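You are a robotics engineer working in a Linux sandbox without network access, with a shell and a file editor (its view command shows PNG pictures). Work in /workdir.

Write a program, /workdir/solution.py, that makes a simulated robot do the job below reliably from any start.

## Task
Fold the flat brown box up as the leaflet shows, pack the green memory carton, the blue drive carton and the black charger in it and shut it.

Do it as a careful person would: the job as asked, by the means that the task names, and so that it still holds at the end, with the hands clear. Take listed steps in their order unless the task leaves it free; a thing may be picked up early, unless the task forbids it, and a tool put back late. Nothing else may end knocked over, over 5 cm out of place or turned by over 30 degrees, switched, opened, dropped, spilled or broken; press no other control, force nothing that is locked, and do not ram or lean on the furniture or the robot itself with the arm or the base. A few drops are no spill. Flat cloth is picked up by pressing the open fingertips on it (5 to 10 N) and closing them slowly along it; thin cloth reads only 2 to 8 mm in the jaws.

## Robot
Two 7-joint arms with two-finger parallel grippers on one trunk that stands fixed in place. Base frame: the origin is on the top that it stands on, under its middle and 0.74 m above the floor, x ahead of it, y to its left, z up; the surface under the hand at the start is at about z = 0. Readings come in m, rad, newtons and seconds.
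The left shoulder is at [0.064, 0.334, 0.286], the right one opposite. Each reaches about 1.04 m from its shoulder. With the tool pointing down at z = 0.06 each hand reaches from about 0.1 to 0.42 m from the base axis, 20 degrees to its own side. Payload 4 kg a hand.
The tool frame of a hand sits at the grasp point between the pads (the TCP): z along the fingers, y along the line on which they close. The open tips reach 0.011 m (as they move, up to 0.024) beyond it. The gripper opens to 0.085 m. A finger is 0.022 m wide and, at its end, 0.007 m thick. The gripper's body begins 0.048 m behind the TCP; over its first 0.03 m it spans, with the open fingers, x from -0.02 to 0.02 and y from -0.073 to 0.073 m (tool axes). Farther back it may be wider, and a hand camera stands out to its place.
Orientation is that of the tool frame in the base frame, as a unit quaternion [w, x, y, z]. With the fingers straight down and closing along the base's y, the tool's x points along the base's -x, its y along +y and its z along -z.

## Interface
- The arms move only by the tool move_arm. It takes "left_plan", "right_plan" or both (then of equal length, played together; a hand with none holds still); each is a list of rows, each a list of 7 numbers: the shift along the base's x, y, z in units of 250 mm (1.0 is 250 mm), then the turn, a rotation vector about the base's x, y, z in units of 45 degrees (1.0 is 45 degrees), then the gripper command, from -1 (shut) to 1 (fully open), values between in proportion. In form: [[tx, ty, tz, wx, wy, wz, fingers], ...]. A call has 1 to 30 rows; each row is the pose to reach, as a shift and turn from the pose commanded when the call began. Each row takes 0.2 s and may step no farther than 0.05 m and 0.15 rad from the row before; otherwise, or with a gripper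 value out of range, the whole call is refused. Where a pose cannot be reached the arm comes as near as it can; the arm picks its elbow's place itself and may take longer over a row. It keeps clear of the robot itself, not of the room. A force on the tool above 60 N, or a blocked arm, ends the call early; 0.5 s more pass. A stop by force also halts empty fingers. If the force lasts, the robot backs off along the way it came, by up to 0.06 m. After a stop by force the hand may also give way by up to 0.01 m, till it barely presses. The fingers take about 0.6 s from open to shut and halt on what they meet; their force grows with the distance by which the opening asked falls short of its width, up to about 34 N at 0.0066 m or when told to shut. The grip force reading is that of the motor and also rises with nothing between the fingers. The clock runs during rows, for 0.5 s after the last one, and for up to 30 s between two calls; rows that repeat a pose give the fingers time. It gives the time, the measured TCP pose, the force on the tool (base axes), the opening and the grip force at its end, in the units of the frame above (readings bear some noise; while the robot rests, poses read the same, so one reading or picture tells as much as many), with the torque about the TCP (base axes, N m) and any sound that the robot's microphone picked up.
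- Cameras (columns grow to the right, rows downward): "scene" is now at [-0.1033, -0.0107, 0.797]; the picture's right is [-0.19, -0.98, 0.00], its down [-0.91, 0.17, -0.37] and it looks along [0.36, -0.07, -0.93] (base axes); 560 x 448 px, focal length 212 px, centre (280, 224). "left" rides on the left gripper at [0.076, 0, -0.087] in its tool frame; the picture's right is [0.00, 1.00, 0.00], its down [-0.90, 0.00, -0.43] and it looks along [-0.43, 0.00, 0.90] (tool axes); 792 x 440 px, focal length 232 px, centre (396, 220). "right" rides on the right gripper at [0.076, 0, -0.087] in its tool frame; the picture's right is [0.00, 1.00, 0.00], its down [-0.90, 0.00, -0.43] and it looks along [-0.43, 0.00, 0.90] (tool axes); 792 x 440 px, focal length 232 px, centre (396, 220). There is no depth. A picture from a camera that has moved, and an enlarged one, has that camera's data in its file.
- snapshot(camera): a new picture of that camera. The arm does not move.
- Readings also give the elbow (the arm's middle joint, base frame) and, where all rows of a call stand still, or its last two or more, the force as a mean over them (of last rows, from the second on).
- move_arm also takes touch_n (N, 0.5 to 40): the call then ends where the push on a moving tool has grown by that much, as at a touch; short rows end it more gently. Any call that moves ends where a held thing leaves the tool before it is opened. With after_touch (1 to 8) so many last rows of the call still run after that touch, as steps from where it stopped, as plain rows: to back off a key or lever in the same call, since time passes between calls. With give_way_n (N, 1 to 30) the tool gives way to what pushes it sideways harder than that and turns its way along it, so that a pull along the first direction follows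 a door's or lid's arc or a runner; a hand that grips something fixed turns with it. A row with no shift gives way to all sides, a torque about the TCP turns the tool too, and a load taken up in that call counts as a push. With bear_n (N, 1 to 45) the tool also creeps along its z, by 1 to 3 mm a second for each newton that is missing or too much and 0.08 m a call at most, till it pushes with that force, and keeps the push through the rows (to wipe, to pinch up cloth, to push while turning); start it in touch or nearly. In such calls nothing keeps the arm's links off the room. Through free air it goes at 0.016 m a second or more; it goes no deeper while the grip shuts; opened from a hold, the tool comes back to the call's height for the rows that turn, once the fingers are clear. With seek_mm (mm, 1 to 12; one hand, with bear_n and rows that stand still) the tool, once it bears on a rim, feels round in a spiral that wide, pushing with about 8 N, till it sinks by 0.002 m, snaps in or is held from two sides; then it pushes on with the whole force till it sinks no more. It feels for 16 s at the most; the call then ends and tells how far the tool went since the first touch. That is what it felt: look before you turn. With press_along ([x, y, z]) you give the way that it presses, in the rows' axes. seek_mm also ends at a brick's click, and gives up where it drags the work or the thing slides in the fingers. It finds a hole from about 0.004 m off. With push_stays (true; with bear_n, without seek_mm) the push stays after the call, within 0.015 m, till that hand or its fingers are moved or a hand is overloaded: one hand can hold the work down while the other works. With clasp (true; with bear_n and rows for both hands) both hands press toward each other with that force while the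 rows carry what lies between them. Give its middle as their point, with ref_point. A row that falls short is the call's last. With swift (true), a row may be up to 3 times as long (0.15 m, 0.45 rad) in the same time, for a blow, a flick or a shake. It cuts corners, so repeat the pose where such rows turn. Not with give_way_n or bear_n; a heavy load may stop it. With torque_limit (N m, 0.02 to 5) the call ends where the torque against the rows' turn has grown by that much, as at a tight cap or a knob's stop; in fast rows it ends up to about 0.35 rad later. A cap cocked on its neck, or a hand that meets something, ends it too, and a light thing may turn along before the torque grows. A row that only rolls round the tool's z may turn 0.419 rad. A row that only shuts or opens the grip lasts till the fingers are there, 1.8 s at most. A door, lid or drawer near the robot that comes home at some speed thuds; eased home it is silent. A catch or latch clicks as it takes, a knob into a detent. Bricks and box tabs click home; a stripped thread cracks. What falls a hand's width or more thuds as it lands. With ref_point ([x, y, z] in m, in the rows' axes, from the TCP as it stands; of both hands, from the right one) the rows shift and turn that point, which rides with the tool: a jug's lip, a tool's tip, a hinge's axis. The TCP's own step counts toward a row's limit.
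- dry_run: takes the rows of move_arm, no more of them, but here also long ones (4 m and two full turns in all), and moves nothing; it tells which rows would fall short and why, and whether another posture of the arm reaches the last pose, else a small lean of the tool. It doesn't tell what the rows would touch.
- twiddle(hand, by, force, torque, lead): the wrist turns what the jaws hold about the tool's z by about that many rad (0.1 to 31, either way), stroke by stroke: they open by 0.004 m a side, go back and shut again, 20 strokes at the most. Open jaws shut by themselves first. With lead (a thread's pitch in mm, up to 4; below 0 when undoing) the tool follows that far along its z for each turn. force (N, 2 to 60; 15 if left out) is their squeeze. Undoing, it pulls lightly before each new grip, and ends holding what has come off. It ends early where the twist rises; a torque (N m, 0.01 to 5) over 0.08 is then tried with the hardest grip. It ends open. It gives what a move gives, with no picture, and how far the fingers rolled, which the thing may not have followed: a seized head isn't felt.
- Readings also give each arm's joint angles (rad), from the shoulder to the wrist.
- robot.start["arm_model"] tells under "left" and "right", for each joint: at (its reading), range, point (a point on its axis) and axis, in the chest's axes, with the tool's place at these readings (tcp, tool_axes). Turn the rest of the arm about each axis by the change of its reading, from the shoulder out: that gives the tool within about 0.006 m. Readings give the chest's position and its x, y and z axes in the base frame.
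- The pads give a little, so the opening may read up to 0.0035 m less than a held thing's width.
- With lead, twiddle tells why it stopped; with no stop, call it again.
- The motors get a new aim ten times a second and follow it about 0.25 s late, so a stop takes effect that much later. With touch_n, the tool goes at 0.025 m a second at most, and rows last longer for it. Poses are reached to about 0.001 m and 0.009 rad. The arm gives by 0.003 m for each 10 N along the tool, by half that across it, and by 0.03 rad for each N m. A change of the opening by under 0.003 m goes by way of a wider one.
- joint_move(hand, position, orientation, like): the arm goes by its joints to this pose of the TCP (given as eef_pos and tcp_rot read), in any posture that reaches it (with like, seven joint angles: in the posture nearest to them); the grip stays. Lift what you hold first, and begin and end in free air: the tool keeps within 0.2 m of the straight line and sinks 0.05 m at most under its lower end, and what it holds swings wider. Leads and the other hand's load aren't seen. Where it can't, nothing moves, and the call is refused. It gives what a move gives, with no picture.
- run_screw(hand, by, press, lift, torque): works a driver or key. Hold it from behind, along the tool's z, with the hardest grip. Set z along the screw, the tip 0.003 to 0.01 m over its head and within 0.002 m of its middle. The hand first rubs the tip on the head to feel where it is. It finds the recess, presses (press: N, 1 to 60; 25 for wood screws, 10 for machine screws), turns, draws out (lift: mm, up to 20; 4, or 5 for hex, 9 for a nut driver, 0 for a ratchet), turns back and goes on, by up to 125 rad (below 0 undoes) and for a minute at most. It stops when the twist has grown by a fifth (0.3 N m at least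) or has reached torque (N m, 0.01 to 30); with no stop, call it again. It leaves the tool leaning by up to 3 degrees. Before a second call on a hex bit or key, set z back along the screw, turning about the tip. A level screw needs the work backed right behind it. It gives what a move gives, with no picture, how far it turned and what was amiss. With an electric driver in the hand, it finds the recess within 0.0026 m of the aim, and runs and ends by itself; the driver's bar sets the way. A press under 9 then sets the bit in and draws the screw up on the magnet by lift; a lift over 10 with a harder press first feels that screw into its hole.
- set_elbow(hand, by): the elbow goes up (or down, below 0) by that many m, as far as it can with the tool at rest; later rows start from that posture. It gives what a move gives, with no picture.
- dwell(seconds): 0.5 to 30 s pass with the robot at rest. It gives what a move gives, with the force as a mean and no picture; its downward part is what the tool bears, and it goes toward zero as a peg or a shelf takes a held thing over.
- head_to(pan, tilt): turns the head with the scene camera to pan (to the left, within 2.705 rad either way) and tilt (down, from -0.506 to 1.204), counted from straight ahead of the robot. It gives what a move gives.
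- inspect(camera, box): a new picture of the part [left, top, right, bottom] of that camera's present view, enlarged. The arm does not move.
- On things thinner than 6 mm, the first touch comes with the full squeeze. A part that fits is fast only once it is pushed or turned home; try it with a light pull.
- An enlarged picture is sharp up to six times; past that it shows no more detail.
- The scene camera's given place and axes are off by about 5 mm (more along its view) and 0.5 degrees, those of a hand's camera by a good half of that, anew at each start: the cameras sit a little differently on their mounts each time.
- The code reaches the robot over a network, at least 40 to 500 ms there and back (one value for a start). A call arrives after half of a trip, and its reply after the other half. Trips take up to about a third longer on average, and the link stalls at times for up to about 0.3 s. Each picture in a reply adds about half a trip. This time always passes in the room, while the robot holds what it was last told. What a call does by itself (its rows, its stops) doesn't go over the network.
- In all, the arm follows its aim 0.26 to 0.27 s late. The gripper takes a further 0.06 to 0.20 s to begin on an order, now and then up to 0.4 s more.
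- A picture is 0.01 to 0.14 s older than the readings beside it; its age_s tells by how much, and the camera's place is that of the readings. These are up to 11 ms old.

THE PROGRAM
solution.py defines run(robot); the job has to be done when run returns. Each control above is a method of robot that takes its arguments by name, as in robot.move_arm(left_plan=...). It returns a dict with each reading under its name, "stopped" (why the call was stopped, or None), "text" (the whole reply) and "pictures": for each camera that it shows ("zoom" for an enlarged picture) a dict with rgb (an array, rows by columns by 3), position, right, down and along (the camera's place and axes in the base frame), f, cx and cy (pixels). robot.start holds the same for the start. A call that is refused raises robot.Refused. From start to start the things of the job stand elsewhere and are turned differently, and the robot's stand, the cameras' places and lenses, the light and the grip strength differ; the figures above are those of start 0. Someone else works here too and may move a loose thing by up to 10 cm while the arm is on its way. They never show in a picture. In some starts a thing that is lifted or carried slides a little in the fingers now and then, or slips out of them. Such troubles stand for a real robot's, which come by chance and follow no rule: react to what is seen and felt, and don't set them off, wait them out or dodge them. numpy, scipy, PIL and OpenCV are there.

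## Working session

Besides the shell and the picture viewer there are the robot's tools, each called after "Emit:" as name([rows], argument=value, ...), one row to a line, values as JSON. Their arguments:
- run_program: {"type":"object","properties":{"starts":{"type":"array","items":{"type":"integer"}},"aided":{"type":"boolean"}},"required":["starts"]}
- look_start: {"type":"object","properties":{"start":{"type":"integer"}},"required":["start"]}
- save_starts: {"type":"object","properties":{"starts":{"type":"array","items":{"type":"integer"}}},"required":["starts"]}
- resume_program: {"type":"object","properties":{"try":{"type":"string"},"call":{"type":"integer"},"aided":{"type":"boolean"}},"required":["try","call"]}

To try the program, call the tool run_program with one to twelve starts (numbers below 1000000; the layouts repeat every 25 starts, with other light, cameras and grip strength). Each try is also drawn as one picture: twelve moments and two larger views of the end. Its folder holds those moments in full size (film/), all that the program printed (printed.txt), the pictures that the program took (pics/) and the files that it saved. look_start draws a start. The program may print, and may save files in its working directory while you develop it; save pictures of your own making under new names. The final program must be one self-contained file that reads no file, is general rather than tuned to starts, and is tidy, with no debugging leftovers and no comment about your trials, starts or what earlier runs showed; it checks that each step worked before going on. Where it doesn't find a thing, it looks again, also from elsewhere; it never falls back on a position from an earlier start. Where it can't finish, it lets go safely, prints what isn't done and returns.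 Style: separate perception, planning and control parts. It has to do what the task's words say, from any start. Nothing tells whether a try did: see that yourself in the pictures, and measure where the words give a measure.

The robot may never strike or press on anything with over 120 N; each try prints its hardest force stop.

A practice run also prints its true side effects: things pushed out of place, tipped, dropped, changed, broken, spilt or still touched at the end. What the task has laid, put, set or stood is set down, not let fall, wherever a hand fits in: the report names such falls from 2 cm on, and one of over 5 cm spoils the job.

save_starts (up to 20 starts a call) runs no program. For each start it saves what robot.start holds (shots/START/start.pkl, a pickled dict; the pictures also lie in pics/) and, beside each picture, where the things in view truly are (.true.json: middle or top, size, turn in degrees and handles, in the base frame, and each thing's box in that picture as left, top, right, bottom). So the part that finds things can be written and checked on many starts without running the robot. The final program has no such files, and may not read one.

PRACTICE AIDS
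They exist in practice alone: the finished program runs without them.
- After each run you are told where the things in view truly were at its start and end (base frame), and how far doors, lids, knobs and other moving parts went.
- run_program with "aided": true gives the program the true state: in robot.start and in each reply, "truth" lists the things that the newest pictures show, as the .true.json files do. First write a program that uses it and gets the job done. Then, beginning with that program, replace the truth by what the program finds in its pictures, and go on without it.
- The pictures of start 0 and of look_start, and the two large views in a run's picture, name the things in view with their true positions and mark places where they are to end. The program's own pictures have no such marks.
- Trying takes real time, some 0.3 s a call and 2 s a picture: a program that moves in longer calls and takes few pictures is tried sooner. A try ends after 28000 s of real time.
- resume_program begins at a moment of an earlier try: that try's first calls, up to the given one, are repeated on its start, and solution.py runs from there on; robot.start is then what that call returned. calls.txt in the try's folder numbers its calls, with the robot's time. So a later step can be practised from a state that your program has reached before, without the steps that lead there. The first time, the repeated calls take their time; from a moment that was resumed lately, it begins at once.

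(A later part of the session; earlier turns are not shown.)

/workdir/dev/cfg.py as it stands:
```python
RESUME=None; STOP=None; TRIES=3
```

```bash
cd /workdir && cat src/3_planning.py src/4_control.py
```

```text
# ======================================================================================================
# Planning: hand poses for each move, chosen for reach and clearance
# ======================================================================================================

SIDES_STATION = Place(0.237, 0.0, 90)
TURNING_STATION = Place(0.15, 0.0, -90)
FRONT_STATION = Place(0.237, -0.04, 0)
LID_STATION = Place(0.25, -0.12, 0)
WORK_STRIP = (-0.345, 0.275)
PACKING_DEPTH = 11

SHOULDERS = {hand: np.array([0.06, SIDE[hand] * 0.33, 0.286]) for hand in HANDS}
LEAST_WRIST_DISTANCE = 0.245
MOST_ROLL = 166
ROBOT_BALLS = np.array([(0, 0, z, 0.052) for z in (0.0, 0.04)]
                       + [(x, 0, z, 0.032) for x in (0.02, 0.048) for z in (0.05, 0.08)]
                       + [(0, 0, z, 0.035) for z in np.arange(0.1, 0.5, 0.04)]
                       + [(0.06, y, z, 0.05) for y in (-0.333, 0.333) for z in np.arange(0, 0.33, 0.04)])
FINGER_BALLS = 6


REST_JOINTS = [0.2, 0.15, 0.0, 2.05, 0.0, 0.92, -0.2]


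def rest_pose(hand):
    """Out of the other hand's way, with the camera on the work."""
    return Pose(np.array([0.36, SIDE[hand] * 0.27, 0.21]), attitude(AHEAD))


def viewpoints(hand):
    """Poses from which the hand's camera sees the middle of the bench, the trunk's side and the outer part."""
    side = SIDE[hand]
    return [Pose(np.array([x, side * y, z]), attitude(heading(side * camera)))
            for x, y, z, camera in ((0.26, 0.04, 0.21, -90), (0.20, 0.12, 0.18, 60), (0.33, 0.34, 0.20, 60))]


def hand_balls(poses):
    """The hand, its camera and the wrist as balls (x, y, z, radius) at each of the poses."""
    placed = []
    for pose in poses:
        half = 500 * pose.gap
        pairs = ((half + 3, 13, 12), (half + 4, -4, 13), (0.8 * half + 16, -27, 22), (40 + half / 6, -56, 26))
        balls = [(0, sign * y, z, radius) for y, z, radius in pairs for sign in (1, -1)]
        balls += [(0, 0, -75, 40), (0, 0, -110, 42), (-32, 0, -103, 29), (55, 0, -102, 26), (80, 0, -102, 25),
                  (52, 18, -152, 34), (52, -18, -152, 34)] + [(0, 0, -z, 47) for z in (160, 205, 250, 295, 335)]
        balls = np.array(balls) / 1000
        balls[:, :3] = pose.rot.apply(balls[:, :3]) + pose.pos
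        placed.append(balls)
    return np.concatenate(placed)


def card_balls(box):
    """The edges of the card that stand up from the bench, as balls."""
    points = box.outline_points()
    points = points[points[:, 2] > 0.012]
    return np.column_stack([points, np.zeros(len(points))])


def wall_balls(ends):
    """The bench may end at a wall on either side; each is stood in for by a huge ball."""
    return np.array([(0.25, end + np.sign(end) * 50, 0.2, 50) for end in ends])


def elbow_swing(hand, pose, elbow):
    """How far the elbow stands out of the upright plane through shoulder and wrist."""
    return abs((elbow - SHOULDERS[hand]) @ heading(outward(hand, pose) + 90))


def clearance(balls, others):
    if not len(others):
        return 1.0
    distances = np.linalg.norm(balls[:, None, :3] - others[None, :, :3], axis=2)
    return (distances - balls[:, None, 3] - others[None, :, 3]).min()


def split_attitude(rot):
    """The camera's azimuth and the lean (a rotation vector) that make up a tool orientation."""
    along = rot.apply(UP)
    axis = np.cross(along, UP)
    size = np.linalg.norm(axis)
    lean = axis / size * np.arctan2(size, -along[2]) if size > 1e-9 else np.zeros(3)
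    return azimuth((Rotation.from_rotvec(-lean) * rot).apply(AHEAD)), lean


def outward(hand, pose):
    """The camera's azimuth at which the last joint is in the middle of its range."""
    return azimuth(pose.wrist - SHOULDERS[hand])


def leeway(hand, poses, obstacles=()):
    """The least room, in metres, that the arm has to its limits, the robot and the obstacles at these poses."""
    reach = min(np.linalg.norm(pose.wrist - SHOULDERS[hand]) for pose in poses) - LEAST_WRIST_DISTANCE
    rolls = [wrap(split_attitude(pose.rot)[0] - outward(hand, pose)) for pose in poses]
    roll = (MOST_ROLL - np.abs(np.degrees(np.unwrap(np.radians(rolls)))).max()) / 1000
    balls = hand_balls(poses)
    body = balls.reshape(len(poses), -1, 4)[:, FINGER_BALLS:]
    return min(reach, roll, (body[..., 2] - body[..., 3]).min(), clearance(balls, ROBOT_BALLS),
               clearance(balls, obstacles))


def best_choice(options, what, enough=0.022):
    """Of (leeway, cost, choice) options, the cheapest choice that has enough room, or else the roomiest."""
    room, _, choice = max(options, key=lambda option: min(option[0], enough) - option[1])
    if room < -0.004:
        raise Trouble(f'no way to reach {what}')
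    return choice


def straight_path(start, targets, step, swing):
    """Poses along straight lines through the targets, at most a step and a swing apart."""
    path = []
    for target in targets:
        change = (target.rot * start.rot.inv()).as_rotvec()
        shift = target.pos - start.pos
        count = int(max(np.linalg.norm(shift) / step, np.degrees(np.linalg.norm(change)) / swing)) + 1
        path += [Pose(start.pos + shift * share, Rotation.from_rotvec(change * share) * start.rot, target.gap)
                 for share in np.linspace(0, 1, count + 1)[1:]]
        start = target
    return path


def travel_path(hand, start, last_joint, targets):
    """Like straight_path, but the tool rolls the way round that keeps the last joint within its range,
    and each leg bows out ahead as far as it must to stay clear of the shoulder and the trunk."""
    camera, lean = split_attitude(start.rot)
    near = outward(hand, start) - SIDE[hand] * np.degrees(last_joint)
    camera = near + wrap(camera - near)
    path = []
    for target in targets:
        next_camera, next_lean = split_attitude(target.rot)
        next_camera = outward(hand, target) + wrap(next_camera - outward(hand, target))
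        shift, roll, tilt = target.pos - start.pos, next_camera - camera, next_lean - lean
        turning = np.hypot(roll, np.degrees(np.linalg.norm(tilt)))
        needed, legs = min(leeway(hand, [start]), leeway(hand, [target]), 0.012) - 0.003, []
        for bow in (0.0, 0.03, 0.06, 0.09, 0.12, 0.16):
            count = int(max(np.linalg.norm(np.abs(shift) + np.pi * bow * AHEAD) / 0.045, turning / 7)) + 1
            leg = [Pose(start.pos + shift * share + bow * np.sin(np.pi * share) * AHEAD,
                        Rotation.from_rotvec(lean + tilt * share) * attitude(heading(camera + roll * share)), target.gap)
                   for share in np.linspace(0, 1, count + 1)[1:]]
            legs.append((min(leeway(hand, leg), needed) - 0.02 * bow, leg))
            if legs[-1][0] >= needed - 0.02 * bow:
                break
        path += max(legs, key=lambda leg: leg[0])[1]
        start, camera, lean = target, next_camera, next_lean
    return path


def plan_hold(hand, points, obstacles):
    """A pose that presses the shut fingers on one of the points, clear of the obstacles."""
    options = []
    for (rank, point), camera, ahead, aside in itertools.product(
            enumerate(points), (0, -90, 90), (0, 10, 20, 30), (-20, -10, 0, 10, 20)):
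        pose = tips_on(point, attitude(heading(camera), (AHEAD, ahead), (LEFTWARD, aside)))
        cost = 0.0002 * np.hypot(ahead, aside) + 0.001 * rank
        options.append((leeway(hand, [pose, pose.raised(0.07)], obstacles), cost, pose))
    return best_choice(options, 'a place to hold the box')


@dataclass(frozen=True)
class Pusher:
    """Shut fingers that work with their narrow side, in the upright plane across a crease.

    The wrist leans along the crease by lean; the camera is on the outer (1) or the inner (-1) side.
    """
    crease: np.ndarray
    out: np.ndarray
    lean: float = 0.0
    camera: int = 1

    def at(self, out, up, tilt=0.0):
        """The pose whose inner bottom corner is that far out from the crease and up from the bench."""
        along = np.cross(UP, self.out)
        rot = attitude(self.out * self.camera, (self.out, tilt), (along, self.lean))
        corner = self.crease + self.out * out / 1000 + UP * (up / 1000 + SHUT_TIP_HALF_THICKNESS * abs(sin(self.lean)))
        return Pose(corner - rot.apply([-FINGER_HALF_WIDTH * self.camera, 0, tip_reach(0)]), rot)

    def wedging(self, angle, radius):
        """On the arc on which the panel's edge rides up by friction."""
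        return self.at(radius * cos(angle), radius * sin(angle) - 0.5)

    def behind(self, angle, radius, pivot_height=CARD / 2, tilt=0.0):
        """Against the outer face of the panel when it is folded to this angle."""
        return self.at(radius * cos(angle) + CARD / 2 * sin(angle),
                       radius * sin(angle) - CARD / 2 * cos(angle) + pivot_height, tilt)

    def sweep(self, length):
        return [self.at(length + 8, 70), self.at(length + 8, 0), self.behind(80, length - 10),
                self.behind(145, length - 10)]


def plan_side_fold(place, side):
    """The hand and pusher that fold a side wall, and the other hand's hold."""
    out = place.axis(side, 0)
    hand = 'left' if out[1] > 0 else 'right'
    options = []
    for y, lean in itertools.product((0, -20, 20), range(-32, 33, 4)):
        pusher = Pusher(place.point(side * SIDE_CREASE, y), out, lean)
        options.append((leeway(hand, pusher.sweep(SIDE_LENGTH)), 0.0003 * abs(lean) + 0.0002 * abs(y), (y, pusher)))
    y, pusher = best_choice(options, 'a side wall')
    points = [place.point(-side * x, y, CARD) for x in (55, 40, 25)]
    return hand, pusher, plan_hold(OTHER[hand], points, hand_balls(pusher.sweep(SIDE_LENGTH)))


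def ear_poses(box, side, end, top, leans):
    """A function from the ear's angle (and the tips' height) to the pose that pushes it there."""
    place, low, radius = box.place, 9, 40
    wall_x = SIDE_CREASE + (low + 6) / np.tan(np.radians(box.angle(side_name(side, 'side'))))

    def at(angle, height=low):
        share = np.clip(angle / top, 0, 1)
        rot = attitude(place.axis(side * cos(26 * share), -end * sin(26 * share)),
                       (place.axis(-side, 0), leans[0] + (14 - leans[0]) * share), (AHEAD, leans[1]))
        along, normal = place.axis(-side * sin(angle), end * cos(angle)), place.axis(side * cos(angle), end * sin(angle))
        axes = rot.as_matrix()
        stand_off = CARD / 2 + 11 * abs(normal @ axes[:, 0]) + 9 * abs(normal @ axes[:, 1])
        crease = place.point(side * wall_x, EAR_CREASE[end], height)
        return tips_on(crease + (along * radius + normal * stand_off) / 1000, rot)

    return at


def plan_ear_fold(box, side, end, top):
    """The hand and pose function that fold an ear in, and the other hand's hold."""
    def sweep(at):
        return [at(-35, 75), at(-35), at(40), at(90), at(top), at(60, 70)]

    hand = 'left' if box.place.axis(side, 0)[1] > 0 else 'right'
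    options = []
    for leans in itertools.product((0, 5, 10, 15), repeat=2):
        at = ear_poses(box, side, end, top, leans)
        options.append((leeway(hand, sweep(at)), 0.0004 * leans[0] + 0.0006 * leans[1], at))
    at = best_choice(options, 'an ear', enough=0.015)
    points = [box.place.point(-side * x, -end * y, CARD) for x, y in ((55, 20), (40, 20), (55, 0), (40, 0))]
    return hand, at, plan_hold(OTHER[hand], points, hand_balls(sweep(at)))


def plan_clasp(places):
    """For each hand, a function from a place of the flat blank and a stand-off to the pose at its edge."""
    def edge_poses(hand, y, half_width, lean, camera):
        side = SIDE[hand] * np.sign(places[0].axis(1, 0)[1])
        return lambda place, off: Pusher(place.point(0, y), place.axis(side, 0), lean, camera).at(half_width + off, 0.6)

    options = []
    ends = (places[0], places[len(places) // 2], places[-1])
    for y, half_width in ((0, 146.5), (-40, 146.5), (40, 146.5), (-85, 144.4), (80, 144.4), (186, 133)):
        rooms, cost, edges = [], 0.0, {}
        for hand in HANDS:
            tries = []
            for lean, camera in itertools.product(range(-24, 25, 4), (1, -1)):
                edge = edge_poses(hand, y, half_width, lean, camera)
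                poses = [edge(places[0], 12)] + [edge(place, 0) for place in ends] + [edge(places[-1], 12)]
                far = max(pose.pos[0] for pose in poses) - 0.33
                tries.append((leeway(hand, poses), 0.0004 * abs(lean) + 0.003 * (camera < 0) + 0.2 * max(far, 0), edge))
            room, price, edges[hand] = max(tries, key=lambda option: min(option[0], 0.022) - option[1])
            rooms.append(room)
            cost += price
        options.append((min(rooms), cost, edges))
    return best_choice(options, 'the edges of the blank')


def plan_carry(box, side, places):
    """The hand and poses that slide the box through the places by a pinch on a standing side wall."""
    grip_x = SIDE_CREASE + 22 / np.tan(np.radians(box.angle(side_name(side, 'side'))))
    options = []
    for hand, camera, y, lean in itertools.product(HANDS, (1, -1), (0, -25, 25), range(-24, 25, 8)):
        def pinch(place):
            rot = attitude(place.axis(0, camera), (place.axis(0, 1), lean))
            return tips_around(place.point(side * grip_x, y, 22), rot, 0.0)

        path = [pinch(place) for place in places]
        probes = [path[0].opened(0.04)] + path[::3] + [path[-1].opened(0.04)]
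        across = max(-SIDE[hand] * pose.pos[1] for pose in path)
        options.append((leeway(hand, probes), 0.0002 * abs(lean) + 0.0001 * abs(y) + 0.03 * across, (hand, path)))
    return best_choice(options, 'a wall to carry the box by')


FRONT_LEAN = 17


def front_jaws(place, y, z, tilt, gap):
    """Jaws that close across the front wall, their middle at (y, z), the wrist tilted toward the front."""
    rot = attitude(place.axis(1, 0), (place.axis(0, -1), tilt), (place.axis(1, 0), FRONT_LEAN))
    return tips_around(place.point(0, y, z), rot, gap)


def outer_pad(place, y, z, tilt, gap):
    """The same jaws, placed by the tip of the pad that is outside the box."""
    return front_jaws(place, y + 500 * gap * cos(tilt), z + 500 * gap * sin(tilt), tilt, gap)


def tray_pinch(place, tipped_by, gap):
    """A pinch on the right side wall, with the tray tipped up about the back crease."""
    rot = attitude(place.axis(0, -1), (place.axis(0, -1), 55))
    flat = tips_around(place.point(SIDE_CREASE, 5, 26), rot, 0.0)
    crease, tipping = place.point(0, WALL_CREASE, CARD / 2), turn(place.axis(-1, 0), tipped_by)
    return Pose(crease + tipping.apply(flat.pos - crease), tipping * rot, gap)


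def behind_lid(place, wall, lid, radius=107):
    """Shut fingers against the outside of the lid: at its far end while it hangs over them, then at the radius."""
    pusher, slope = Pusher(place.point(-5, WALL_CREASE), place.axis(0, 1), -8), wall + lid
    out, up = (LID_CREASE - WALL_CREASE) * np.array([cos(wall), sin(wall)]) + (0, CARD / 2)
    if slope < 90:
        length = FLAP_CREASE - LID_CREASE
        return pusher.at(out + length * cos(slope) + CARD / 2, up + length * sin(slope) - 16)
    return pusher.at(out + radius * cos(slope) + CARD / 2 * sin(slope), up + radius * sin(slope) - CARD / 2 * cos(slope),
                     np.interp(slope, (90, 150), (0, 15)))


@dataclass(frozen=True)
class Grasp:
    """How a hand holds an item across its width: how deep, the camera's end of it, and two leans of the wrist."""
    item: Item
    depth: float
    camera: int
    lean: float
    side_lean: float

    def pose(self, place, floor=0.0, play=0.0):
        """With the item at the place and the fingers open by play beyond its width."""
        rot = attitude(place.axis(0, self.camera), (place.axis(0, 1), self.lean), (place.axis(1, 0), self.side_lean))
        holding = tips_on(place.point(0, 0, floor + self.item.height - self.depth), rot, self.item.width / 1000)
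        return holding.opened((self.item.width + play) / 1000)


def item_balls(item, place):
    ends = item.length / 2 - item.width / 2
    centres = place.to_room([(0, y, item.height - item.width / 2) for y in (-ends, 0, ends)])
    return np.column_stack([centres, np.full(3, item.width / 2000)])


def grasp_options(hand, item, place, obstacles, most_lean, depth):
    """(leeway, cost, grasp) for the ways in which the hand could take the item from above."""
    options = []
    for camera, lean, side_lean in itertools.product((1, -1), range(-most_lean, most_lean + 1, 4), (0, -7, 7)):
        grasp = Grasp(item, depth, camera, lean, side_lean)
        pose = grasp.pose(place, play=22)
        cost = 0.0002 * abs(lean) + 0.001 * abs(side_lean) + 0.0001 * max(camera * lean, 0)
        options.append((leeway(hand, [pose, pose.raised(0.05)], obstacles), cost, grasp))
    return sorted(options, key=lambda option: option[1] - min(option[0], 0.022))


def plan_transfer(item, place, goals, obstacles, walls, most_lean, depth, floor):
    """The hand, grasp and goal (of (cost, place) goals, either way round) with which to move an item."""
    options = []
    for hand in HANDS:
        across = -SIDE[hand] * place.y
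        if across > 0.2:
            continue
        for room, cost, grasp in grasp_options(hand, item, place, obstacles, most_lean, depth)[:8]:
            for (goal_cost, goal), flip in itertools.product(goals[hand], (0, 180)):
                goal = replace(goal, yaw=goal.yaw + flip)
                pose = replace(grasp, side_lean=0).pose(goal, floor, play=8)
                goal_room = leeway(hand, [pose, pose.raised(0.05)], walls)
                options.append((min(room, goal_room), cost + goal_cost + 0.02 * across, (hand, grasp, goal)))
    if not options:
        raise Trouble(f'no free place for the {item.name}')
    return best_choice(options, f'the {item.name}')


def parking_places(bench, item, place, hand):
    """The best few (cost, place) at which the item would lie free, outside the work strip, on the hand's side."""
    edge = abs(WORK_STRIP[hand == 'left']) + item.width / 2000 + 0.012
    found = []
    for x, y in itertools.product(np.arange(0.27, 0.40, 0.01), np.arange(edge, edge + 0.22, 0.01)):
        goal = Place(x, SIDE[hand] * y, -90)
        if bench.is_bare(goal, item.width / 2 + 24, item.length / 2 + 6):
            way = np.linspace(place.point(0, 0), goal.point(0, 0), 12)
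            squeeze = max(0.075 - bench.room_at(way[4:]).min(), 0)
            found.append((0.05 * (y - edge) + 0.04 * abs(x - 0.30) + 0.3 * squeeze, goal))
    return sorted(found, key=lambda option: option[0])[:4]


def is_in_the_way(item, place, box):
    """Whether the item lies where the box or the hands need room, or where no upright hand could take it."""
    corners = item.corners(place, 0)
    if corners[:, 1].max() > WORK_STRIP[0] and corners[:, 1].min() < WORK_STRIP[1]:
        return True
    if np.linalg.norm(box.outline_points()[:, None, :2] - corners[None, :, :2], axis=2).min() < 0.04:
        return True
    hand = 'left' if place.y > 0 else 'right'
    room, _, grasp = grasp_options(hand, item, place, (), 16, PACKING_DEPTH)[0]
    return room < 0.01 or grasp.side_lean != 0


def lies_in_slot(item, place, box_place):
    """Whether the item lies in the box, near enough to its slot to leave room for the others."""
    corners = box_place.to_own(item.corners(place, 0))
    return (np.abs(corners[:, 0] - item.slot).max() < item.width / 2 + 7
            and np.abs(corners[:, 1] - SLOT_Y).max() < item.length / 2 + 8)


# ======================================================================================================
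# Control: moving the arms and taking pictures
# ======================================================================================================

class Mirror:
    """The robot as seen in a mirror, left for right, so that one plan serves rooms that lie either way."""
    FLIP = np.array([1, -1, 1])

    def __init__(self, robot, reading):
        self.robot, self.Refused = robot, robot.Refused
        self.start = self.reflect(reading)

    def reflect(self, reply):
        image = dict(reply)
        for hand, other in OTHER.items():
            if f'{other}_eef_pos' in reply:
                image.update({f'{hand}_{key}': reply[f'{other}_{key}'] for key in ('finger_gap', 'joint angles')})
                image.update({f'{hand}_{key}': self.FLIP * reply[f'{other}_{key}']
                              for key in ('eef_pos', 'ft_force', 'elbow')})
                image[f'{hand}_tcp_rot'] = np.array([1, -1, 1, -1]) * reply[f'{other}_tcp_rot']
        image['pictures'] = {OTHER.get(camera, camera): self.reflect_picture(picture)
                             for camera, picture in reply.get('pictures', {}).items()}
        return image

    def reflect_picture(self, picture):
        rgb = np.ascontiguousarray(picture['rgb'][:, ::-1])
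        return {**picture, 'rgb': rgb, 'cx': rgb.shape[1] - picture['cx'], 'right': -self.FLIP * picture['right'],
                **{key: self.FLIP * picture[key] for key in ('position', 'down', 'along')}}

    def move_arm(self, **arguments):
        plans = {f'{OTHER[hand]}_plan': (np.array(arguments.pop(f'{hand}_plan')) * (1, -1, 1, -1, 1, -1, 1)).tolist()
                 for hand in HANDS if f'{hand}_plan' in arguments}
        return self.reflect(self.robot.move_arm(**plans, **arguments))

    def joint_move(self, hand, position, orientation, like):
        return self.reflect(self.robot.joint_move(hand=OTHER[hand], position=(self.FLIP * position).tolist(),
                                                  orientation=(np.array([1, -1, 1, -1]) * orientation).tolist(), like=like))

    def dwell(self, seconds):
        return self.reflect(self.robot.dwell(seconds=seconds))

    def snapshot(self, camera):
        return self.reflect(self.robot.snapshot(camera=OTHER.get(camera, camera)))

    def inspect(self, camera, box):
        """The box is in the pixels of the real picture."""
        return self.reflect(self.robot.inspect(camera=OTHER.get(camera, camera), box=box))


class Arms:
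    """Runs paths of poses on the robot and keeps track of the pose that each hand was last told."""

    def __init__(self, robot):
        self.robot = robot
        self.reading = robot.start
        self.sounds = []
        self.moves = 0
        self.aim = {hand: self.measured(hand) for hand in HANDS}

    def call(self, control, **arguments):
        try:
            reply = getattr(self.robot, control)(**arguments)
        except self.robot.Refused as refusal:
            raise Trouble(f'{control} was refused: {refusal}') from refusal
        self.reading = {**self.reading, **reply}
        self.sounds += re.findall(r'\w+', str(reply.get('heard') or ''))
        return reply

    def measured(self, hand):
        w, x, y, z = self.reading[f'{hand}_tcp_rot']
        return Pose(np.array(self.reading[f'{hand}_eef_pos']), Rotation.from_quat([x, y, z, w]), self.gap(hand))

    def gap(self, hand):
        return self.reading[f'{hand}_finger_gap']

    def force(self, hand):
        return np.array(self.reading[f'{hand}_ft_force'])

    def wait(self, seconds):
        self.call('dwell', seconds=seconds)

    def steady_force(self, hand):
        self.wait(0.6)
        return self.force(hand)

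    def take_bearings(self, hand):
        """Count further moves from where the hand really is."""
        self.aim[hand] = self.measured(hand).opened(self.aim[hand].gap)

    def rows(self, hand, path):
        start = self.aim[hand]
        return [[*map(float, (pose.pos - start.pos) / 0.25),
                 *map(float, (pose.rot * start.rot.inv()).as_rotvec() / (np.pi / 4)),
                 float(np.clip(2 * pose.gap / FULL_GAP - 1, -1, 1))] for pose in path]

    def fell_short(self, hand):
        """Whether the hand is farther from its aim than the load on it explains."""
        distance, turned = self.measured(hand).apart(self.aim[hand])
        load = np.linalg.norm(self.force(hand))
        return distance > 0.007 + 0.001 * load or turned > 3 + 0.4 * load

    def is_carrying(self, hand):
        return self.aim[hand].gap == 0 and self.gap(hand) > 0.016

    def play(self, paths, **options):
        """Run one path a hand, together. Returns whether a touch, if one was asked for, ended them early.

        Card that slides off the fingers also stops the robot; the paths then go on from where it stands.
        """
        restarts = 0 if any(map(self.is_carrying, paths)) else 8
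        while any(paths.values()):
            length = min(max(map(len, paths.values())), 30)
            part = {hand: (path + (path[-1:] or [self.aim[hand]]) * length)[:length] for hand, path in paths.items()}
            plans = {f'{hand}_plan': self.rows(hand, path) for hand, path in part.items()}
            stopped = self.call('move_arm', **plans, **options)['stopped']
            self.moves += 1
            for hand, path in part.items():
                self.aim[hand] = path[-1]
                if stopped or 'bear_n' in options or self.fell_short(hand):
                    self.take_bearings(hand)
            if not stopped:
                paths = {hand: path[length:] and straight_path(self.aim[hand], path[length:length + 1], 0.049, 8.5)
                         + path[length + 1:] for hand, path in paths.items()}
            elif 'left the tool' in stopped and restarts:
                row = re.search(r'row (\d+)', stopped)
                row = min(max(int(row.group(1)), 1), length) if row else 1
                paths = {hand: straight_path(self.aim[hand], [part[hand][row - 1]], 0.045, 8) + path[row:]
                         for hand, path in paths.items()}
                restarts -= 1
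            elif 'touch_n' in options and 'left the tool' not in stopped:
                return True
            else:
                raise Trouble(f'a move was stopped: {stopped}')
        return False

    def move(self, hand, *targets, step=0.045, swing=8, **options):
        """Go through the targets along straight lines."""
        return self.play({hand: straight_path(self.aim[hand], targets, step, swing)}, **options)

    def travel(self, **targets):
        """Take each named hand through its list of targets in free air, and check that it got there."""
        for _ in range(2):
            self.play({hand: travel_path(hand, self.aim[hand], self.reading[f'{hand}_joint angles'][6], poses)
                       for hand, poses in targets.items()})
            for hand in targets:
                self.take_bearings(hand)
            misses = {hand: self.aim[hand].apart(poses[-1]) for hand, poses in targets.items()}
            targets = {hand: [targets[hand][-1].at_least(self.aim[hand].pos[2]), targets[hand][-1]]
                       for hand, (distance, turned) in misses.items() if distance > 0.012 or turned > 4}
            if not targets:
                return
        raise Trouble('a hand did not get to its place')

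    def come_over(self, hand, pose, height):
        """Cross to the pose at a safe height and come down to it."""
        self.travel(**{hand: [self.aim[hand].at_least(height), pose.at_least(height), pose]})

    def grip(self, hand, gap):
        self.move(hand, self.aim[hand].opened(gap))

    def lift(self, hand, by):
        self.move(hand, self.aim[hand].raised(by))
        self.take_bearings(hand)

    def go_to_rest(self, height):
        """Take the hands up to the height, then to their rest poses."""
        away = [hand for hand in HANDS if self.aim[hand].apart(rest_pose(hand))[0] > 0.012]
        if away:
            self.travel(**{hand: [self.aim[hand].at_least(height), rest_pose(hand)] for hand in away})
        for hand in away:
            pose = self.aim[hand]
            if elbow_swing(hand, pose, np.array(self.reading[f'{hand}_elbow'])) > 0.06:
                x, y, z, w = pose.rot.as_quat().tolist()
                self.call('joint_move', hand=hand, position=pose.pos.tolist(), orientation=[w, x, y, z], like=REST_JOINTS)
                self.take_bearings(hand)

    def press(self, hand, pose, force, height):
        """Press the shut fingers down at the pose and keep the push while the other hand works."""
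        self.come_over(hand, pose.raised(0.012), height)
        touched = self.move(hand, pose.raised(-0.006), step=0.003, touch_n=4)
        if not touched or self.aim[hand].pos[2] > pose.pos[2] + 0.007:
            raise Trouble(f'the {hand} hand did not find the card where it meant to hold it')
        self.move(hand, self.aim[hand], bear_n=force, push_stays=True, press_along=[0, 0, -1])

    def picture(self, camera, window=None):
        if window is None:
            return self.call('snapshot', camera=camera)['pictures'][camera]
        return self.call('inspect', camera=camera, box=window)['pictures']['zoom']
```

```bash
cd /workdir && cat src/2_perception.py; cat dev/hook_base.py dev/hook_job.py
```

```text
# ======================================================================================================
# Perception: colours, the box's outline, the items and the bare bench
# ======================================================================================================

CARD_REDNESS = 0.52


def chroma(rgb):
    """Brightness, log(red / green) and log(blue / green); shade leaves the last two as they are."""
    image = cv2.GaussianBlur(rgb.astype(np.float32), (0, 0), 0.8) + 2
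    return image[..., 1], np.log(image[..., 0] / image[..., 1]), np.log(image[..., 2] / image[..., 1])


def bench_colour(pictures):
    """The green bench's brightness and chroma in these pictures of one camera."""
    samples = []
    for picture in pictures:
        level, red, blue = chroma(picture['rgb'])
        green = (red + blue < -0.38) & (red < -0.1) & (level > 30)
        samples.append(np.column_stack([level[green], red[green], blue[green]]))
    samples = np.concatenate(samples)
    if len(samples) < 500:
        raise Trouble('the bench is not in view')
    return np.median(samples, axis=0)


class Colours:
    """A picture sorted by colour, measured from the colour of the bench."""

    def __init__(self, rgb, bench):
        level, red, blue = chroma(rgb)
        self.level = level / bench[0]
        self.redness = red - bench[1]
        self.blueness = blue - bench[2] + 0.173 * self.redness
        matt = (self.blueness > -0.16) & (self.blueness < 0.1) & (self.level > 0.22)
        self.card = matt & (self.redness >= CARD_REDNESS / 2) & (self.redness < 0.85)
        self.bench = matt & (self.redness < CARD_REDNESS / 2) & (self.redness > -0.16)
        self.votes = self.card.astype(np.float32) - self.bench


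@dataclass(frozen=True)
class View:
    """A picture with its camera: the rows of axes are the picture's right, its down and the line of sight."""
    camera: str
    origin: np.ndarray
    axes: np.ndarray
    focal: float
    centre: np.ndarray
    colours: Colours

    def remounted(self, error):
        """With the camera shifted (mm) and turned (degrees) along and about its own axes."""
        turned = Rotation.from_rotvec(np.radians(error[3:])).as_matrix()
        return replace(self, origin=self.origin + error[:3] @ self.axes / 1000, axes=turned.T @ self.axes)

    def project(self, points):
        seen = (points - self.origin) @ self.axes.T
        return self.centre + self.focal * seen[..., :2] / np.maximum(seen[..., 2:], 0.02)

    def on_level(self, pixels, height):
        rays = np.column_stack([(pixels - self.centre) / self.focal, np.ones(len(pixels))]) @ self.axes
        return self.origin + rays * (height - self.origin[2]) / np.minimum(rays[:, 2:], -0.05)

    def sample(self, image, pixels):
        """The image's values at an array [row, column, uv] of pixels; zero outside the picture."""
        pixels = pixels.astype(np.float32)
        return cv2.remap(image.astype(np.float32), pixels[..., 0], pixels[..., 1], cv2.INTER_LINEAR)

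    def silhouette(self, solids):
        mask = np.zeros(self.colours.card.shape, np.uint8)
        for corners in solids:
            hull = cv2.convexHull(np.round(16 * self.project(corners.reshape(-1, 3))).astype(np.int32))
            cv2.fillConvexPoly(mask, hull, 1, shift=4)
        return mask


def climb(score, start, steps, halvings):
    """Raise the score by steps along each parameter, halving the steps whenever none of them helps."""
    best, steps = np.array(start, float), np.array(steps, float)
    top = score(best)
    for _ in range(halvings + 1):
        for _ in range(25):
            before = top
            for move in np.concatenate([np.diag(steps), -np.diag(steps)]):
                if (value := score(best + move)) > top:
                    best, top = best + move, value
            if top == before:
                break
        steps /= 2
    return best, top


def box_corners(box):
    return np.concatenate([slab.reshape(-1, 3) for slab in box.slabs().values()])


@dataclass(frozen=True)
class EdgeMarks:
    """Points on the model's outline, each as a blend of two corners, and where a picture shows that outline."""
    first: np.ndarray
    second: np.ndarray
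    share: np.ndarray
    normals: np.ndarray
    found: np.ndarray

    def misses(self, view, corners):
        points = corners[self.first] * (1 - self.share) + corners[self.second] * self.share
        return ((view.project(points) - self.found) * self.normals).sum(axis=1)


def mark_edges(view, box, span):
    """Look up to span pixels to either side of the model's outline for the change from card to bench."""
    slabs = list(box.slabs().values())
    pixels = view.project(box_corners(box))
    first, second, share, normals, offset = [], [], [], [], 0
    for slab in slabs:
        own = pixels[offset:offset + slab.size // 3]
        hull = cv2.convexHull(own.astype(np.float32), returnPoints=False).ravel()
        for start, end in zip(hull, np.roll(hull, -1)):
            side = own[end] - own[start]
            length = np.linalg.norm(side)
            for along in np.arange(3, min(length, 400) - 2, 4):
                first.append(offset + start)
                second.append(offset + end)
                share.append([along / length])
                normals.append((side[1] / length, -side[0] / length))
        offset += len(own)
    first, second, share, normals = np.array(first), np.array(second), np.array(share), np.array(normals)
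    points = pixels[first] * (1 - share) + pixels[second] * share
    steps = np.arange(-span - 3, span + 4)
    lines = points[:, None] + steps[None, :, None] * normals[:, None]
    on_outline = view.sample(view.silhouette(slabs), lines)[:, span + 5:span + 8].max(axis=1) < 0.5
    excess = view.sample(view.colours.redness, lines) - CARD_REDNESS / 2
    votes = view.sample(view.colours.votes, lines)
    here, beyond = excess[:, 3:-4], excess[:, 4:-3]
    crossing = ((here >= 0) & (beyond < 0) & (votes[:, :-7] + votes[:, 1:-6] > 1.5)
                & (votes[:, 6:-1] + votes[:, 7:] < -1.5))
    offsets = np.where(crossing, steps[3:-4] + here / np.maximum(here - beyond, 1e-6), np.inf)
    nearest = offsets[np.arange(len(offsets)), np.abs(offsets).argmin(axis=1)]
    good = on_outline & np.isfinite(nearest)
    return EdgeMarks(first[good], second[good], share[good], normals[good],
                     points[good] + nearest[good, None] * normals[good])


def varied(box, change, free):
    """The box shifted (mm), turned and with the free angles changed (degrees)."""
    place = Place(box.place.x + change[0] / 1000, box.place.y + change[1] / 1000, box.place.yaw + change[2])
    return replace(box, place=place).folded({name: box.angle(name) + by for name, by in zip(free, change[3:])})


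def cover(views, box):
    """How much more card than bench the box's silhouette covers in the views."""
    slabs = box.slabs().values()
    return sum(cv2.sumElems(view.colours.votes * view.silhouette(slabs))[0] for view in views)


def fit_edges(views, box, free, cameras=(), spans=(4, 3)):
    """Fit the box to the outlines in the views, and with it the mounts of the named cameras."""
    count = 3 + len(free)
    spread = np.array([100, 100, 50] + [8] * len(free) + [4, 4, 4, 0.4, 0.4, 0.4] * len(cameras))

    def unpack(change):
        errors = dict(zip(cameras, change[count:].reshape(-1, 6)))
        placed = [view.remounted(errors[view.camera]) if cameras else view for view in views]
        return varied(box, change[:count], free), placed, errors

    def misses(change):
        trial, placed, _ = unpack(change)
        corners = box_corners(trial)
        return np.concatenate([mark.misses(view, corners) for mark, view in zip(marks, placed)] + [change / spread])

    change = np.zeros(len(spread))
    for span in spans:
        trial, placed, _ = unpack(change)
        marks = [mark_edges(view, trial, span) for view in placed]
        change = least_squares(misses, change, loss='soft_l1', f_scale=0.5, max_nfev=12).x
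    trial, _, errors = unpack(change)
    return trial, errors


GOOD_FIT, POOR_FIT = 0.008, 0.05


def mismatch(views, box):
    """The share of the pixels along the box's outline that show card outside it or bench inside it."""
    near, far = np.ones((7, 7), np.uint8), np.ones((19, 19), np.uint8)
    wrong = total = 0
    for view in views:
        shape = view.silhouette(box.slabs().values())
        outside, inside = cv2.dilate(shape, far) > cv2.dilate(shape, near), cv2.erode(shape, near) > cv2.erode(shape, far)
        wrong += (view.colours.card & outside).sum() + (view.colours.bench & inside).sum()
        total += np.count_nonzero(view.colours.votes[outside | inside])
    return wrong / total if total > 1000 else 1.0


def settle_place(views, box):
    change, _ = climb(lambda change: cover(views, varied(box, change, ())), (0, 0, 0), (12, 12, 4), 2)
    return varied(box, change, ())


def settle_angles(views, box, names, pitch):
    """Try the named angles together through their whole range; where the pictures can't tell, they stay."""
    ranges = [(box.angle(name), *range(0, 111, pitch)) for name in names]
    trials = [box.folded(dict(zip(names, angles))) for angles in itertools.product(*ranges)]
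    return max(trials, key=lambda trial: cover(views, trial)
               - 1.5 * sum(abs(trial.angle(name) - box.angle(name)) for name in names))


def box_guesses(views, box, free):
    """Fits of the box: first near to what is believed, then with all folds free, then from other places."""
    def fitted(box, chains):
        for names in chains:
            box = settle_angles(views, box, names, 5 if len(names) == 1 else 10)
        box = settle_place(views, box)
        for name in dict.fromkeys(itertools.chain(*chains)):
            box = settle_angles(views, box, [name], 5)
        return fit_edges(views, box, list(dict.fromkeys(itertools.chain(*chains))))[0]

    named = [[name] for name in free]
    every = [['front wall', 'inner wall'], ['back wall', 'lid']] + [[name] for name in PANELS if name != 'base']
    yield fitted(box, named)
    yield fitted(settle_place(views, box), named)
    yield fitted(box, every)
    if box.angle('back wall') > 10:
        yield fitted(replace(box, tipped=not box.tipped), named + [['back wall']])
    starts = itertools.product((-70, 0, 70), (-70, 0, 70), (-30, 0, 30))
    box = max((settle_place(views, varied(box, start, ())) for start in starts), key=lambda trial: cover(views, trial))
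    yield fitted(box, named)
    yield fitted(box, every)


def track_box(views, box, free):
    """The box as the views show it, starting from what is believed and with the named angles left free."""
    fits = []
    for guess in box_guesses(views, box, free):
        fits.append((mismatch(views, guess), guess))
        if fits[-1][0] < GOOD_FIT:
            return guess
    misfit, guess = min(fits, key=lambda fit: fit[0] + GOOD_FIT * fits.index(fit) / 2)
    if misfit > POOR_FIT:
        raise Trouble('the box does not look as it should')
    return guess


GRID = 0.004
GRID_X, GRID_Y = np.meshgrid(np.arange(-0.16, 0.52, GRID), np.arange(-0.8, 0.8, GRID), indexing='ij')


def from_above(view, image):
    """The image as it lies on the bench, over the grid."""
    return view.sample(image, view.project(np.stack([GRID_X, GRID_Y, np.zeros_like(GRID_X)], axis=-1)))


def find_blank(view):
    """The flat blank's rough place, by matching its outline at every turn."""
    votes = np.pad(from_above(view, view.colours.votes), 65)
    best = (-np.inf, None)
    for yaw in range(-180, 180, 4):
        middle = Place(0, 0, yaw).point(0, BLANK_MIDDLE)
        shape = np.zeros((131, 131), np.uint8)
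        for slab in Box(Place(-middle[0], -middle[1], yaw)).slabs().values():
            cv2.fillConvexPoly(shape, np.round(slab[0, :, 1::-1] / GRID + 65).astype(np.int32), 1)
        pattern = 2.0 * shape.astype(np.float32) - cv2.dilate(shape, np.ones((11, 11), np.uint8))
        _, score, _, (column, row) = cv2.minMaxLoc(cv2.matchTemplate(votes, pattern, cv2.TM_CCORR))
        if score / shape.sum() > best[0]:
            best = (score / shape.sum(), Place(GRID_X[row, 0] - middle[0], GRID_Y[0, column] - middle[1], yaw))
    if best[0] < 0.6:
        raise Trouble('the flat box is not to be seen')
    return Box(best[1])


class Cameras:
    """Turns pictures into views, with each camera's colour cast and the error of its mount taken out."""

    def __init__(self, pictures):
        """Calibrates on (camera, picture) pairs that show the flat blank, the first one all of it."""
        names = sorted({camera for camera, _ in pictures})
        self.bench = {name: bench_colour([picture for camera, picture in pictures if camera == name]) for name in names}
        self.errors = {name: np.zeros(6) for name in names}
        views = [self.view(*pair) for pair in pictures]
        self.blank, self.errors = fit_edges(views, find_blank(views[0]), (), names, spans=(14, 8, 4, 3))
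        if mismatch([view.remounted(self.errors[view.camera]) for view in views], self.blank) > 2 * GOOD_FIT:
            raise Trouble('the pictures of the flat box do not agree')

    def view(self, camera, picture):
        return plain_view(camera, picture, self.bench[camera]).remounted(self.errors[camera])


def plain_view(camera, picture, bench):
    axes = np.array([picture['right'], picture['down'], picture['along']], float)
    return View(camera, np.array(picture['position'], float), axes, float(picture['f']),
                np.array([picture['cx'], picture['cy']]) - 0.5, Colours(picture['rgb'], bench))


def work_window(view):
    """The part of the head camera's picture that shows where the box is worked on."""
    pixels = view.project(np.array(list(itertools.product((-0.05, 0.46), (-0.34, 0.34), (0, 0.06)))))
    return [int(edge) for edge in (*pixels.min(axis=0), *pixels.max(axis=0))]


def bench_ends(view):
    """How far the bench runs to the right and to the left (as y), as far as the grid goes."""
    bare = from_above(view, view.colours.bench) > 0.9
    columns = GRID_Y[0, cv2.erode(bare.astype(np.uint8), np.ones((3, 3), np.uint8)).sum(axis=0) > 3]
    return columns.min() - GRID, columns.max() + GRID


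LABEL_SHARE = (0.81, 0.88)


def item_mark(item, place, floor):
    """The solid by which an item is known: the charger's rounded black body, or the white label on a carton."""
    if item is CHARGER:
        return np.concatenate([item.corners(place, floor + z, margin=-1.2) for z in (1, item.height - 1)])
    label = replace(item, width=item.width * LABEL_SHARE[0], length=item.length * LABEL_SHARE[1])
    return label.corners(place, floor + item.height)


def mark_blobs(view, item):
    """Outlines of the patches that have the colour of the item's mark."""
    colours = view.colours
    if item is CHARGER:
        grey = (colours.redness > 0.14) & (colours.blueness > 0.06) | (colours.level < 0.17)
        masks = [cv2.morphologyEx((grey & (colours.level < level)).astype(np.uint8), cv2.MORPH_OPEN,
                                  np.ones((3, 3), np.uint8)) for level in (0.6, 1.1)]
    else:
        white = (np.abs(colours.redness - 0.34) < 0.16) & (np.abs(colours.blueness - 0.18) < 0.12)
        masks = [(white & (colours.level > 0.75)).astype(np.uint8)]
    return [outline for mask in masks for outline in cv2.findContours(mask, cv2.RETR_LIST, cv2.CHAIN_APPROX_NONE)[0]
            if len(outline) > 30]


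def looks_like(view, item, place, floor):
    """Whether the item's top looks right: a carton's coloured rim, or the charger's bar code between plain ends."""
    colours, top = view.colours, floor + item.height
    if item is CHARGER:
        x, y = np.meshgrid(np.arange(-14, 15, 2), np.arange(-38, 39, 2))
        spots = place.to_room(np.column_stack([x.ravel(), y.ravel(), np.full(x.size, top)]))
        level = view.sample(colours.level, view.project(spots).reshape(*x.shape, 2))
        ends, middle = level[np.abs(y) > 27], level[np.abs(y) < 20]
        body = np.median(ends)
        return body < 1 and np.percentile(middle, 93) > max(1.45 * body, body + 0.2, 1.25 * np.percentile(ends, 95))
    rim = (view.silhouette([item.corners(place, top)]) > view.silhouette([item_mark(item, place, floor)]))
    if not rim.any():
        return False
    blueness, redness = np.median(colours.blueness[rim]), np.median(colours.redness[rim])
    return blueness > 0.3 if item is DRIVE else blueness < 0.15 and redness < 0.2


def item_sightings(view, item, floor):
    """(match, place) for each patch in the view that has the shape and colours of the item."""
    sightings = []
    for outline in mark_blobs(view, item):
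        height = floor + item.height * (0.5 if item is CHARGER else 1)
        flat = view.on_level(cv2.convexHull(outline)[:, 0].astype(float), height / 1000)[:, :2]
        (x, y), sizes, angle = cv2.minAreaRect((1000 * flat).astype(np.float32))
        if not (0.5 < min(sizes) / item.width < 2 and 0.6 < max(sizes) / item.length < 1.6):
            continue
        blob = cv2.fillConvexPoly(np.zeros(view.colours.card.shape, np.uint8), cv2.convexHull(outline), 1)

        def match(at):
            shape = view.silhouette([item_mark(item, Place(at[0] / 1000, at[1] / 1000, at[2]), floor)])
            return cv2.countNonZero(shape & blob) / cv2.countNonZero(shape | blob)

        at, overlap = climb(match, (x, y, angle - 90 * (sizes[0] > sizes[1])), (4, 4, 8), 4)
        place = Place(at[0] / 1000, at[1] / 1000, at[2])
        within = GRID_X.min() < place.x < 0.46 and abs(place.y) < 0.72
        if within and overlap > 0.78 and looks_like(view, item, place, floor):
            sightings.append((overlap, place))
    return sightings


def find_item(views, item, floor=0.0):
    """The item's place from the view that shows it best, or None."""
    sightings = [sighting for view in views for sighting in item_sightings(view, item, floor)]
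    return max(sightings, key=lambda sighting: sighting[0])[1] if sightings else None


class BenchMap:
    """Where the bench is bare, and how far it is from each spot to anything that is not part of the job."""

    def __init__(self, views, box, places, lifted):
        def footprint(solids, margin):
            mask = np.zeros(GRID_X.shape, np.uint8)
            for corners in solids:
                cells = (corners.reshape(-1, 3)[:, 1::-1] - (GRID_Y.min(), GRID_X.min())) / GRID
                cv2.fillConvexPoly(mask, cv2.convexHull(np.round(cells).astype(np.int32)), 1)
            return cv2.dilate(mask, np.ones((2 * margin + 1,) * 2, np.uint8)) > 0

        seen = np.any([from_above(view, view.colours.bench) > 0.5 for view in views], axis=0)
        seen = cv2.morphologyEx(seen.astype(np.uint8), cv2.MORPH_CLOSE, np.ones((5, 5), np.uint8)) > 0
        items = {item: item.corners(place, 0) for item, place in places.items()}
        others = [corners for item, corners in items.items() if item is not lifted]
        self.bare = (seen | footprint([items[lifted]], 4)) & ~footprint(others, 1) & ~footprint(box.slabs().values(), 6)
        harmless = seen | footprint([*items.values(), *box.slabs().values()], 4)
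        harmless |= GRID_X > GRID_X[seen].max() - 0.02
        self.room = GRID * cv2.distanceTransform(harmless.astype(np.uint8), cv2.DIST_L2, 3)

    @staticmethod
    def cells(points):
        rows, columns = np.round((points[:, :2] - (GRID_X.min(), GRID_Y.min())) / GRID).astype(int).T
        return np.clip(rows, 0, GRID_X.shape[0] - 1), np.clip(columns, 0, GRID_X.shape[1] - 1)

    def is_bare(self, place, half_width, half_length):
        spots = itertools.product(np.linspace(-half_width, half_width, 15), np.linspace(-half_length, half_length, 17), [0])
        return self.bare[self.cells(place.to_room(list(spots)))].all()

    def room_at(self, points):
        return self.room[self.cells(points)]


# ---------------- dev hooks
import pickle, os, time, sys
np.set_printoptions(precision=3,suppress=True,linewidth=200)
class Spy:
    def __init__(s,robot):
        s._r=robot; s.start=robot.start; s.Refused=robot.Refused; s.n=0; s.T={}; s.k=0; s.old={}; s.step=''
        s.note(robot.start)
    def note(s,r):
        if 'left_eef_pos' in r: s.last=r
        for t in r.get('truth',[]) or []: s.T[t['name'].replace('flat brown box ','')]=t
    def __getattr__(s,name):
        def f(**kw):
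            s.n+=1
            r=getattr(s._r,name)(**kw); s.note(r)
            if 'left_eef_pos' in r:
                fr=sys._getframe(1); names=[]
                while fr:
                    if isinstance(fr.f_locals.get('self'),Job): names.append('%s:%d'%(fr.f_code.co_name,fr.f_lineno))
                    fr=fr.f_back
                hs=[h for h in HANDS if h+'_plan' in kw] or HANDS; t=s.T.get('flat brown box',{})
                open('log.txt','a').write('%d %s %s '%(s.n,name[:4],names[0] if names else '')+' '.join('%s%s F%s g%.1f'%(h[0],np.round(1000*np.array(r[h+'_eef_pos'])).astype(int).tolist(),np.round(r[h+'_ft_force']).astype(int).tolist(),1000*r[h+'_finger_gap']) for h in hs).replace(', ',',')+' %s %s'%((r['stopped'] or '')[:70],r.get('heard') or '')+' | %s %s '%(t.get('centre','')[:2],t.get('yaw'))+' '.join('%s=%.0f'%(''.join(w[0] for w in n.split()),v['now']) for n,v in s.T.items() if 'now' in v and n in PANELS and abs(v['now']-s.old.get(n,0))>1.5)+'\n')
                s.old.update({n:v['now'] for n,v in s.T.items() if 'now' in v and abs(v['now']-s.old.get(n,0))>1.5})
            if name in('snapshot','inspect'):
                p=list(r['pictures'].values())[0]; q={k:v for k,v in p.items() if k!='rgb'}
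                q['png']=cv2.imencode('.png',p['rgb'])[1]; q['camera']=kw['camera']; q['truth']=dict(s.T); q['step']=s.step; q['call']=s.n
                q['hands']={h:(s.last[h+'_eef_pos'],s.last[h+'_tcp_rot'],s.last[h+'_finger_gap']) for h in HANDS}
                os.makedirs('v',exist_ok=True); pickle.dump(q,open('v/%04d.pkl'%s.n,'wb'))
            return r
        return f
    def tag(s,state,free):
        pickle.dump((state,free,dict(s.T)),open('v/%04d.look'%s.n,'wb'))

RESUME=None
STOP=None
ABS=False
exec(open('/workdir/dev/cfg.py').read())
def truth_box(spy,mir):
    T=spy.T; t=T.get('flat brown box')
    if not t: return None,{}
    pl=Place(t['centre'][0],-t['centre'][1] if mir else t['centre'][1],180-t['yaw'] if mir else t['yaw'])
    sw=lambda n: n.replace('left','#').replace('right','left').replace('#','right') if mir else n
    return pl,{sw(n):v['now'] for n,v in T.items() if 'now' in v and sw(n) in PANELS},t.get('tilt',0)
def ab(n): return ''.join(w[0] for w in n.split())
def report(j,spy,free=()):
    mir=isinstance(j.arms.robot,Mirror); r=truth_box(spy,mir); b=j.box
    o='  #%d look (%.0f,%.0f,%.1f)'%(spy.n,b.place.x*1000,b.place.y*1000,b.place.yaw)
    if r[0]:
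        if not b.tipped: o+=' err %.1f,%.1f,%.1f'%(1000*(b.place.x-r[0].x),1000*(b.place.y-r[0].y),wrap(b.place.yaw-r[0].yaw))
        o+=''.join(' %s %.0f/%.0f'%(ab(n),b.angle(n),r[1].get(n,np.nan)) for n in PANELS if n in free or abs(b.angle(n)-r[1].get(n,b.angle(n)))>9)
        if r[2]: o+=' tilt %s'%r[2]
    else: o+=''.join(' %s %.0f'%(ab(n),b.angle(n)) for n in free)
    open('looks.txt','a').write(o+'\n'); open('log.txt','a').write(o+'\n')
def dump_state(j):
    b=j.box; c=j.cameras
    d={k:v for k,v in vars(j).items() if k not in('arms','box','cameras','views','places','looked_after')}
    return dict(mir=isinstance(j.arms.robot,Mirror),sounds=j.arms.sounds,gaps={h:j.arms.aim[h].gap for h in HANDS},rest=d,
      box=b and (b.place.x,b.place.y,b.place.yaw,b.angles,b.tipped),cam=c and (c.bench,c.errors),
      places={i.name:(p.x,p.y,p.yaw) for i,p in j.places.items()})
def load_state(j,spy,s):
    if s['mir']: j.arms=Arms(Mirror(spy,spy.start))
    j.arms.sounds=s['sounds']; vars(j).update(s['rest'])
    for h in HANDS: j.arms.aim[h]=j.arms.aim[h].opened(s['gaps'][h])
    if s['box']: j.box=Box(Place(*s['box'][:3]),*s['box'][3:])
    if s['cam']: j.cameras=Cameras.__new__(Cameras); j.cameras.bench,j.cameras.errors=s['cam']
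    j.places={i:Place(*s['places'][i.name]) for i in ITEMS if i.name in s['places']}
def run(robot):
    import traceback
    spy=Spy(robot); j=Job(spy); first=0
    if RESUME:
        s=pickle.load(open('/workdir/runs/%s/state/%02d.pkl'%RESUME,'rb')); load_state(j,spy,s); first=RESUME[1]; spy.n=s['n']; spy.T=s['T']
    look=Job.look
    def spy_look(self,*free,**kw):
        r=look(self,*free,**kw); report(self,spy,free); spy.tag(dump_state(self),free); return r
    Job.look=spy_look
    rest=Arms.go_to_rest
    def abs_rest(self,height):
        away=[h for h in HANDS if np.linalg.norm(self.aim[h].pos-rest_pose(h).pos)>0.005]; rest(self,height)
        for h in away:
            pose=rest_pose(h); x,y,z,w=pose.rot.as_quat().tolist()
            self.call('joint_move',hand=h,position=pose.pos.tolist(),orientation=[w,x,y,z],like=list(map(float,self.reading[h+'_joint angles']))); self.take_bearings(h)
    if ABS: Arms.go_to_rest=abs_rest
    os.makedirs('state',exist_ok=True); t0=time.time()
    steps=j.steps()
    for k,(title,step,args) in enumerate(steps):
        if k<first: continue
        j.arms.wait(0.5)
        pickle.dump({**dump_state(j),'n':spy.n,'T':spy.T},open('state/%02d.pkl'%k,'wb'))
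        spy.step=title; print('[%d #%d]'%(k,spy.n),end='')
        for f in('looks.txt','log.txt'): open(f,'a').write('[%d] #%d t%.0f r%.0f %s\n'%(k,spy.n,spy.last['time_s'],time.time()-t0,title))
        if STOP is not None and k>=STOP: return
        try:
            if not j.attempt(title,step,args,*([TRIES] if TRIES else [])): print('FAILED at',k); return
        except Exception: print(traceback.format_exc()[-900:]); return
        if k==1: report(j,spy)
    print('DONE t%.0f r%.0f'%(spy.last['time_s'],time.time()-t0),{ab(n):v['now'] for n,v in spy.T.items() if n in('lid','back wall','lid flap','inner wall')})
```

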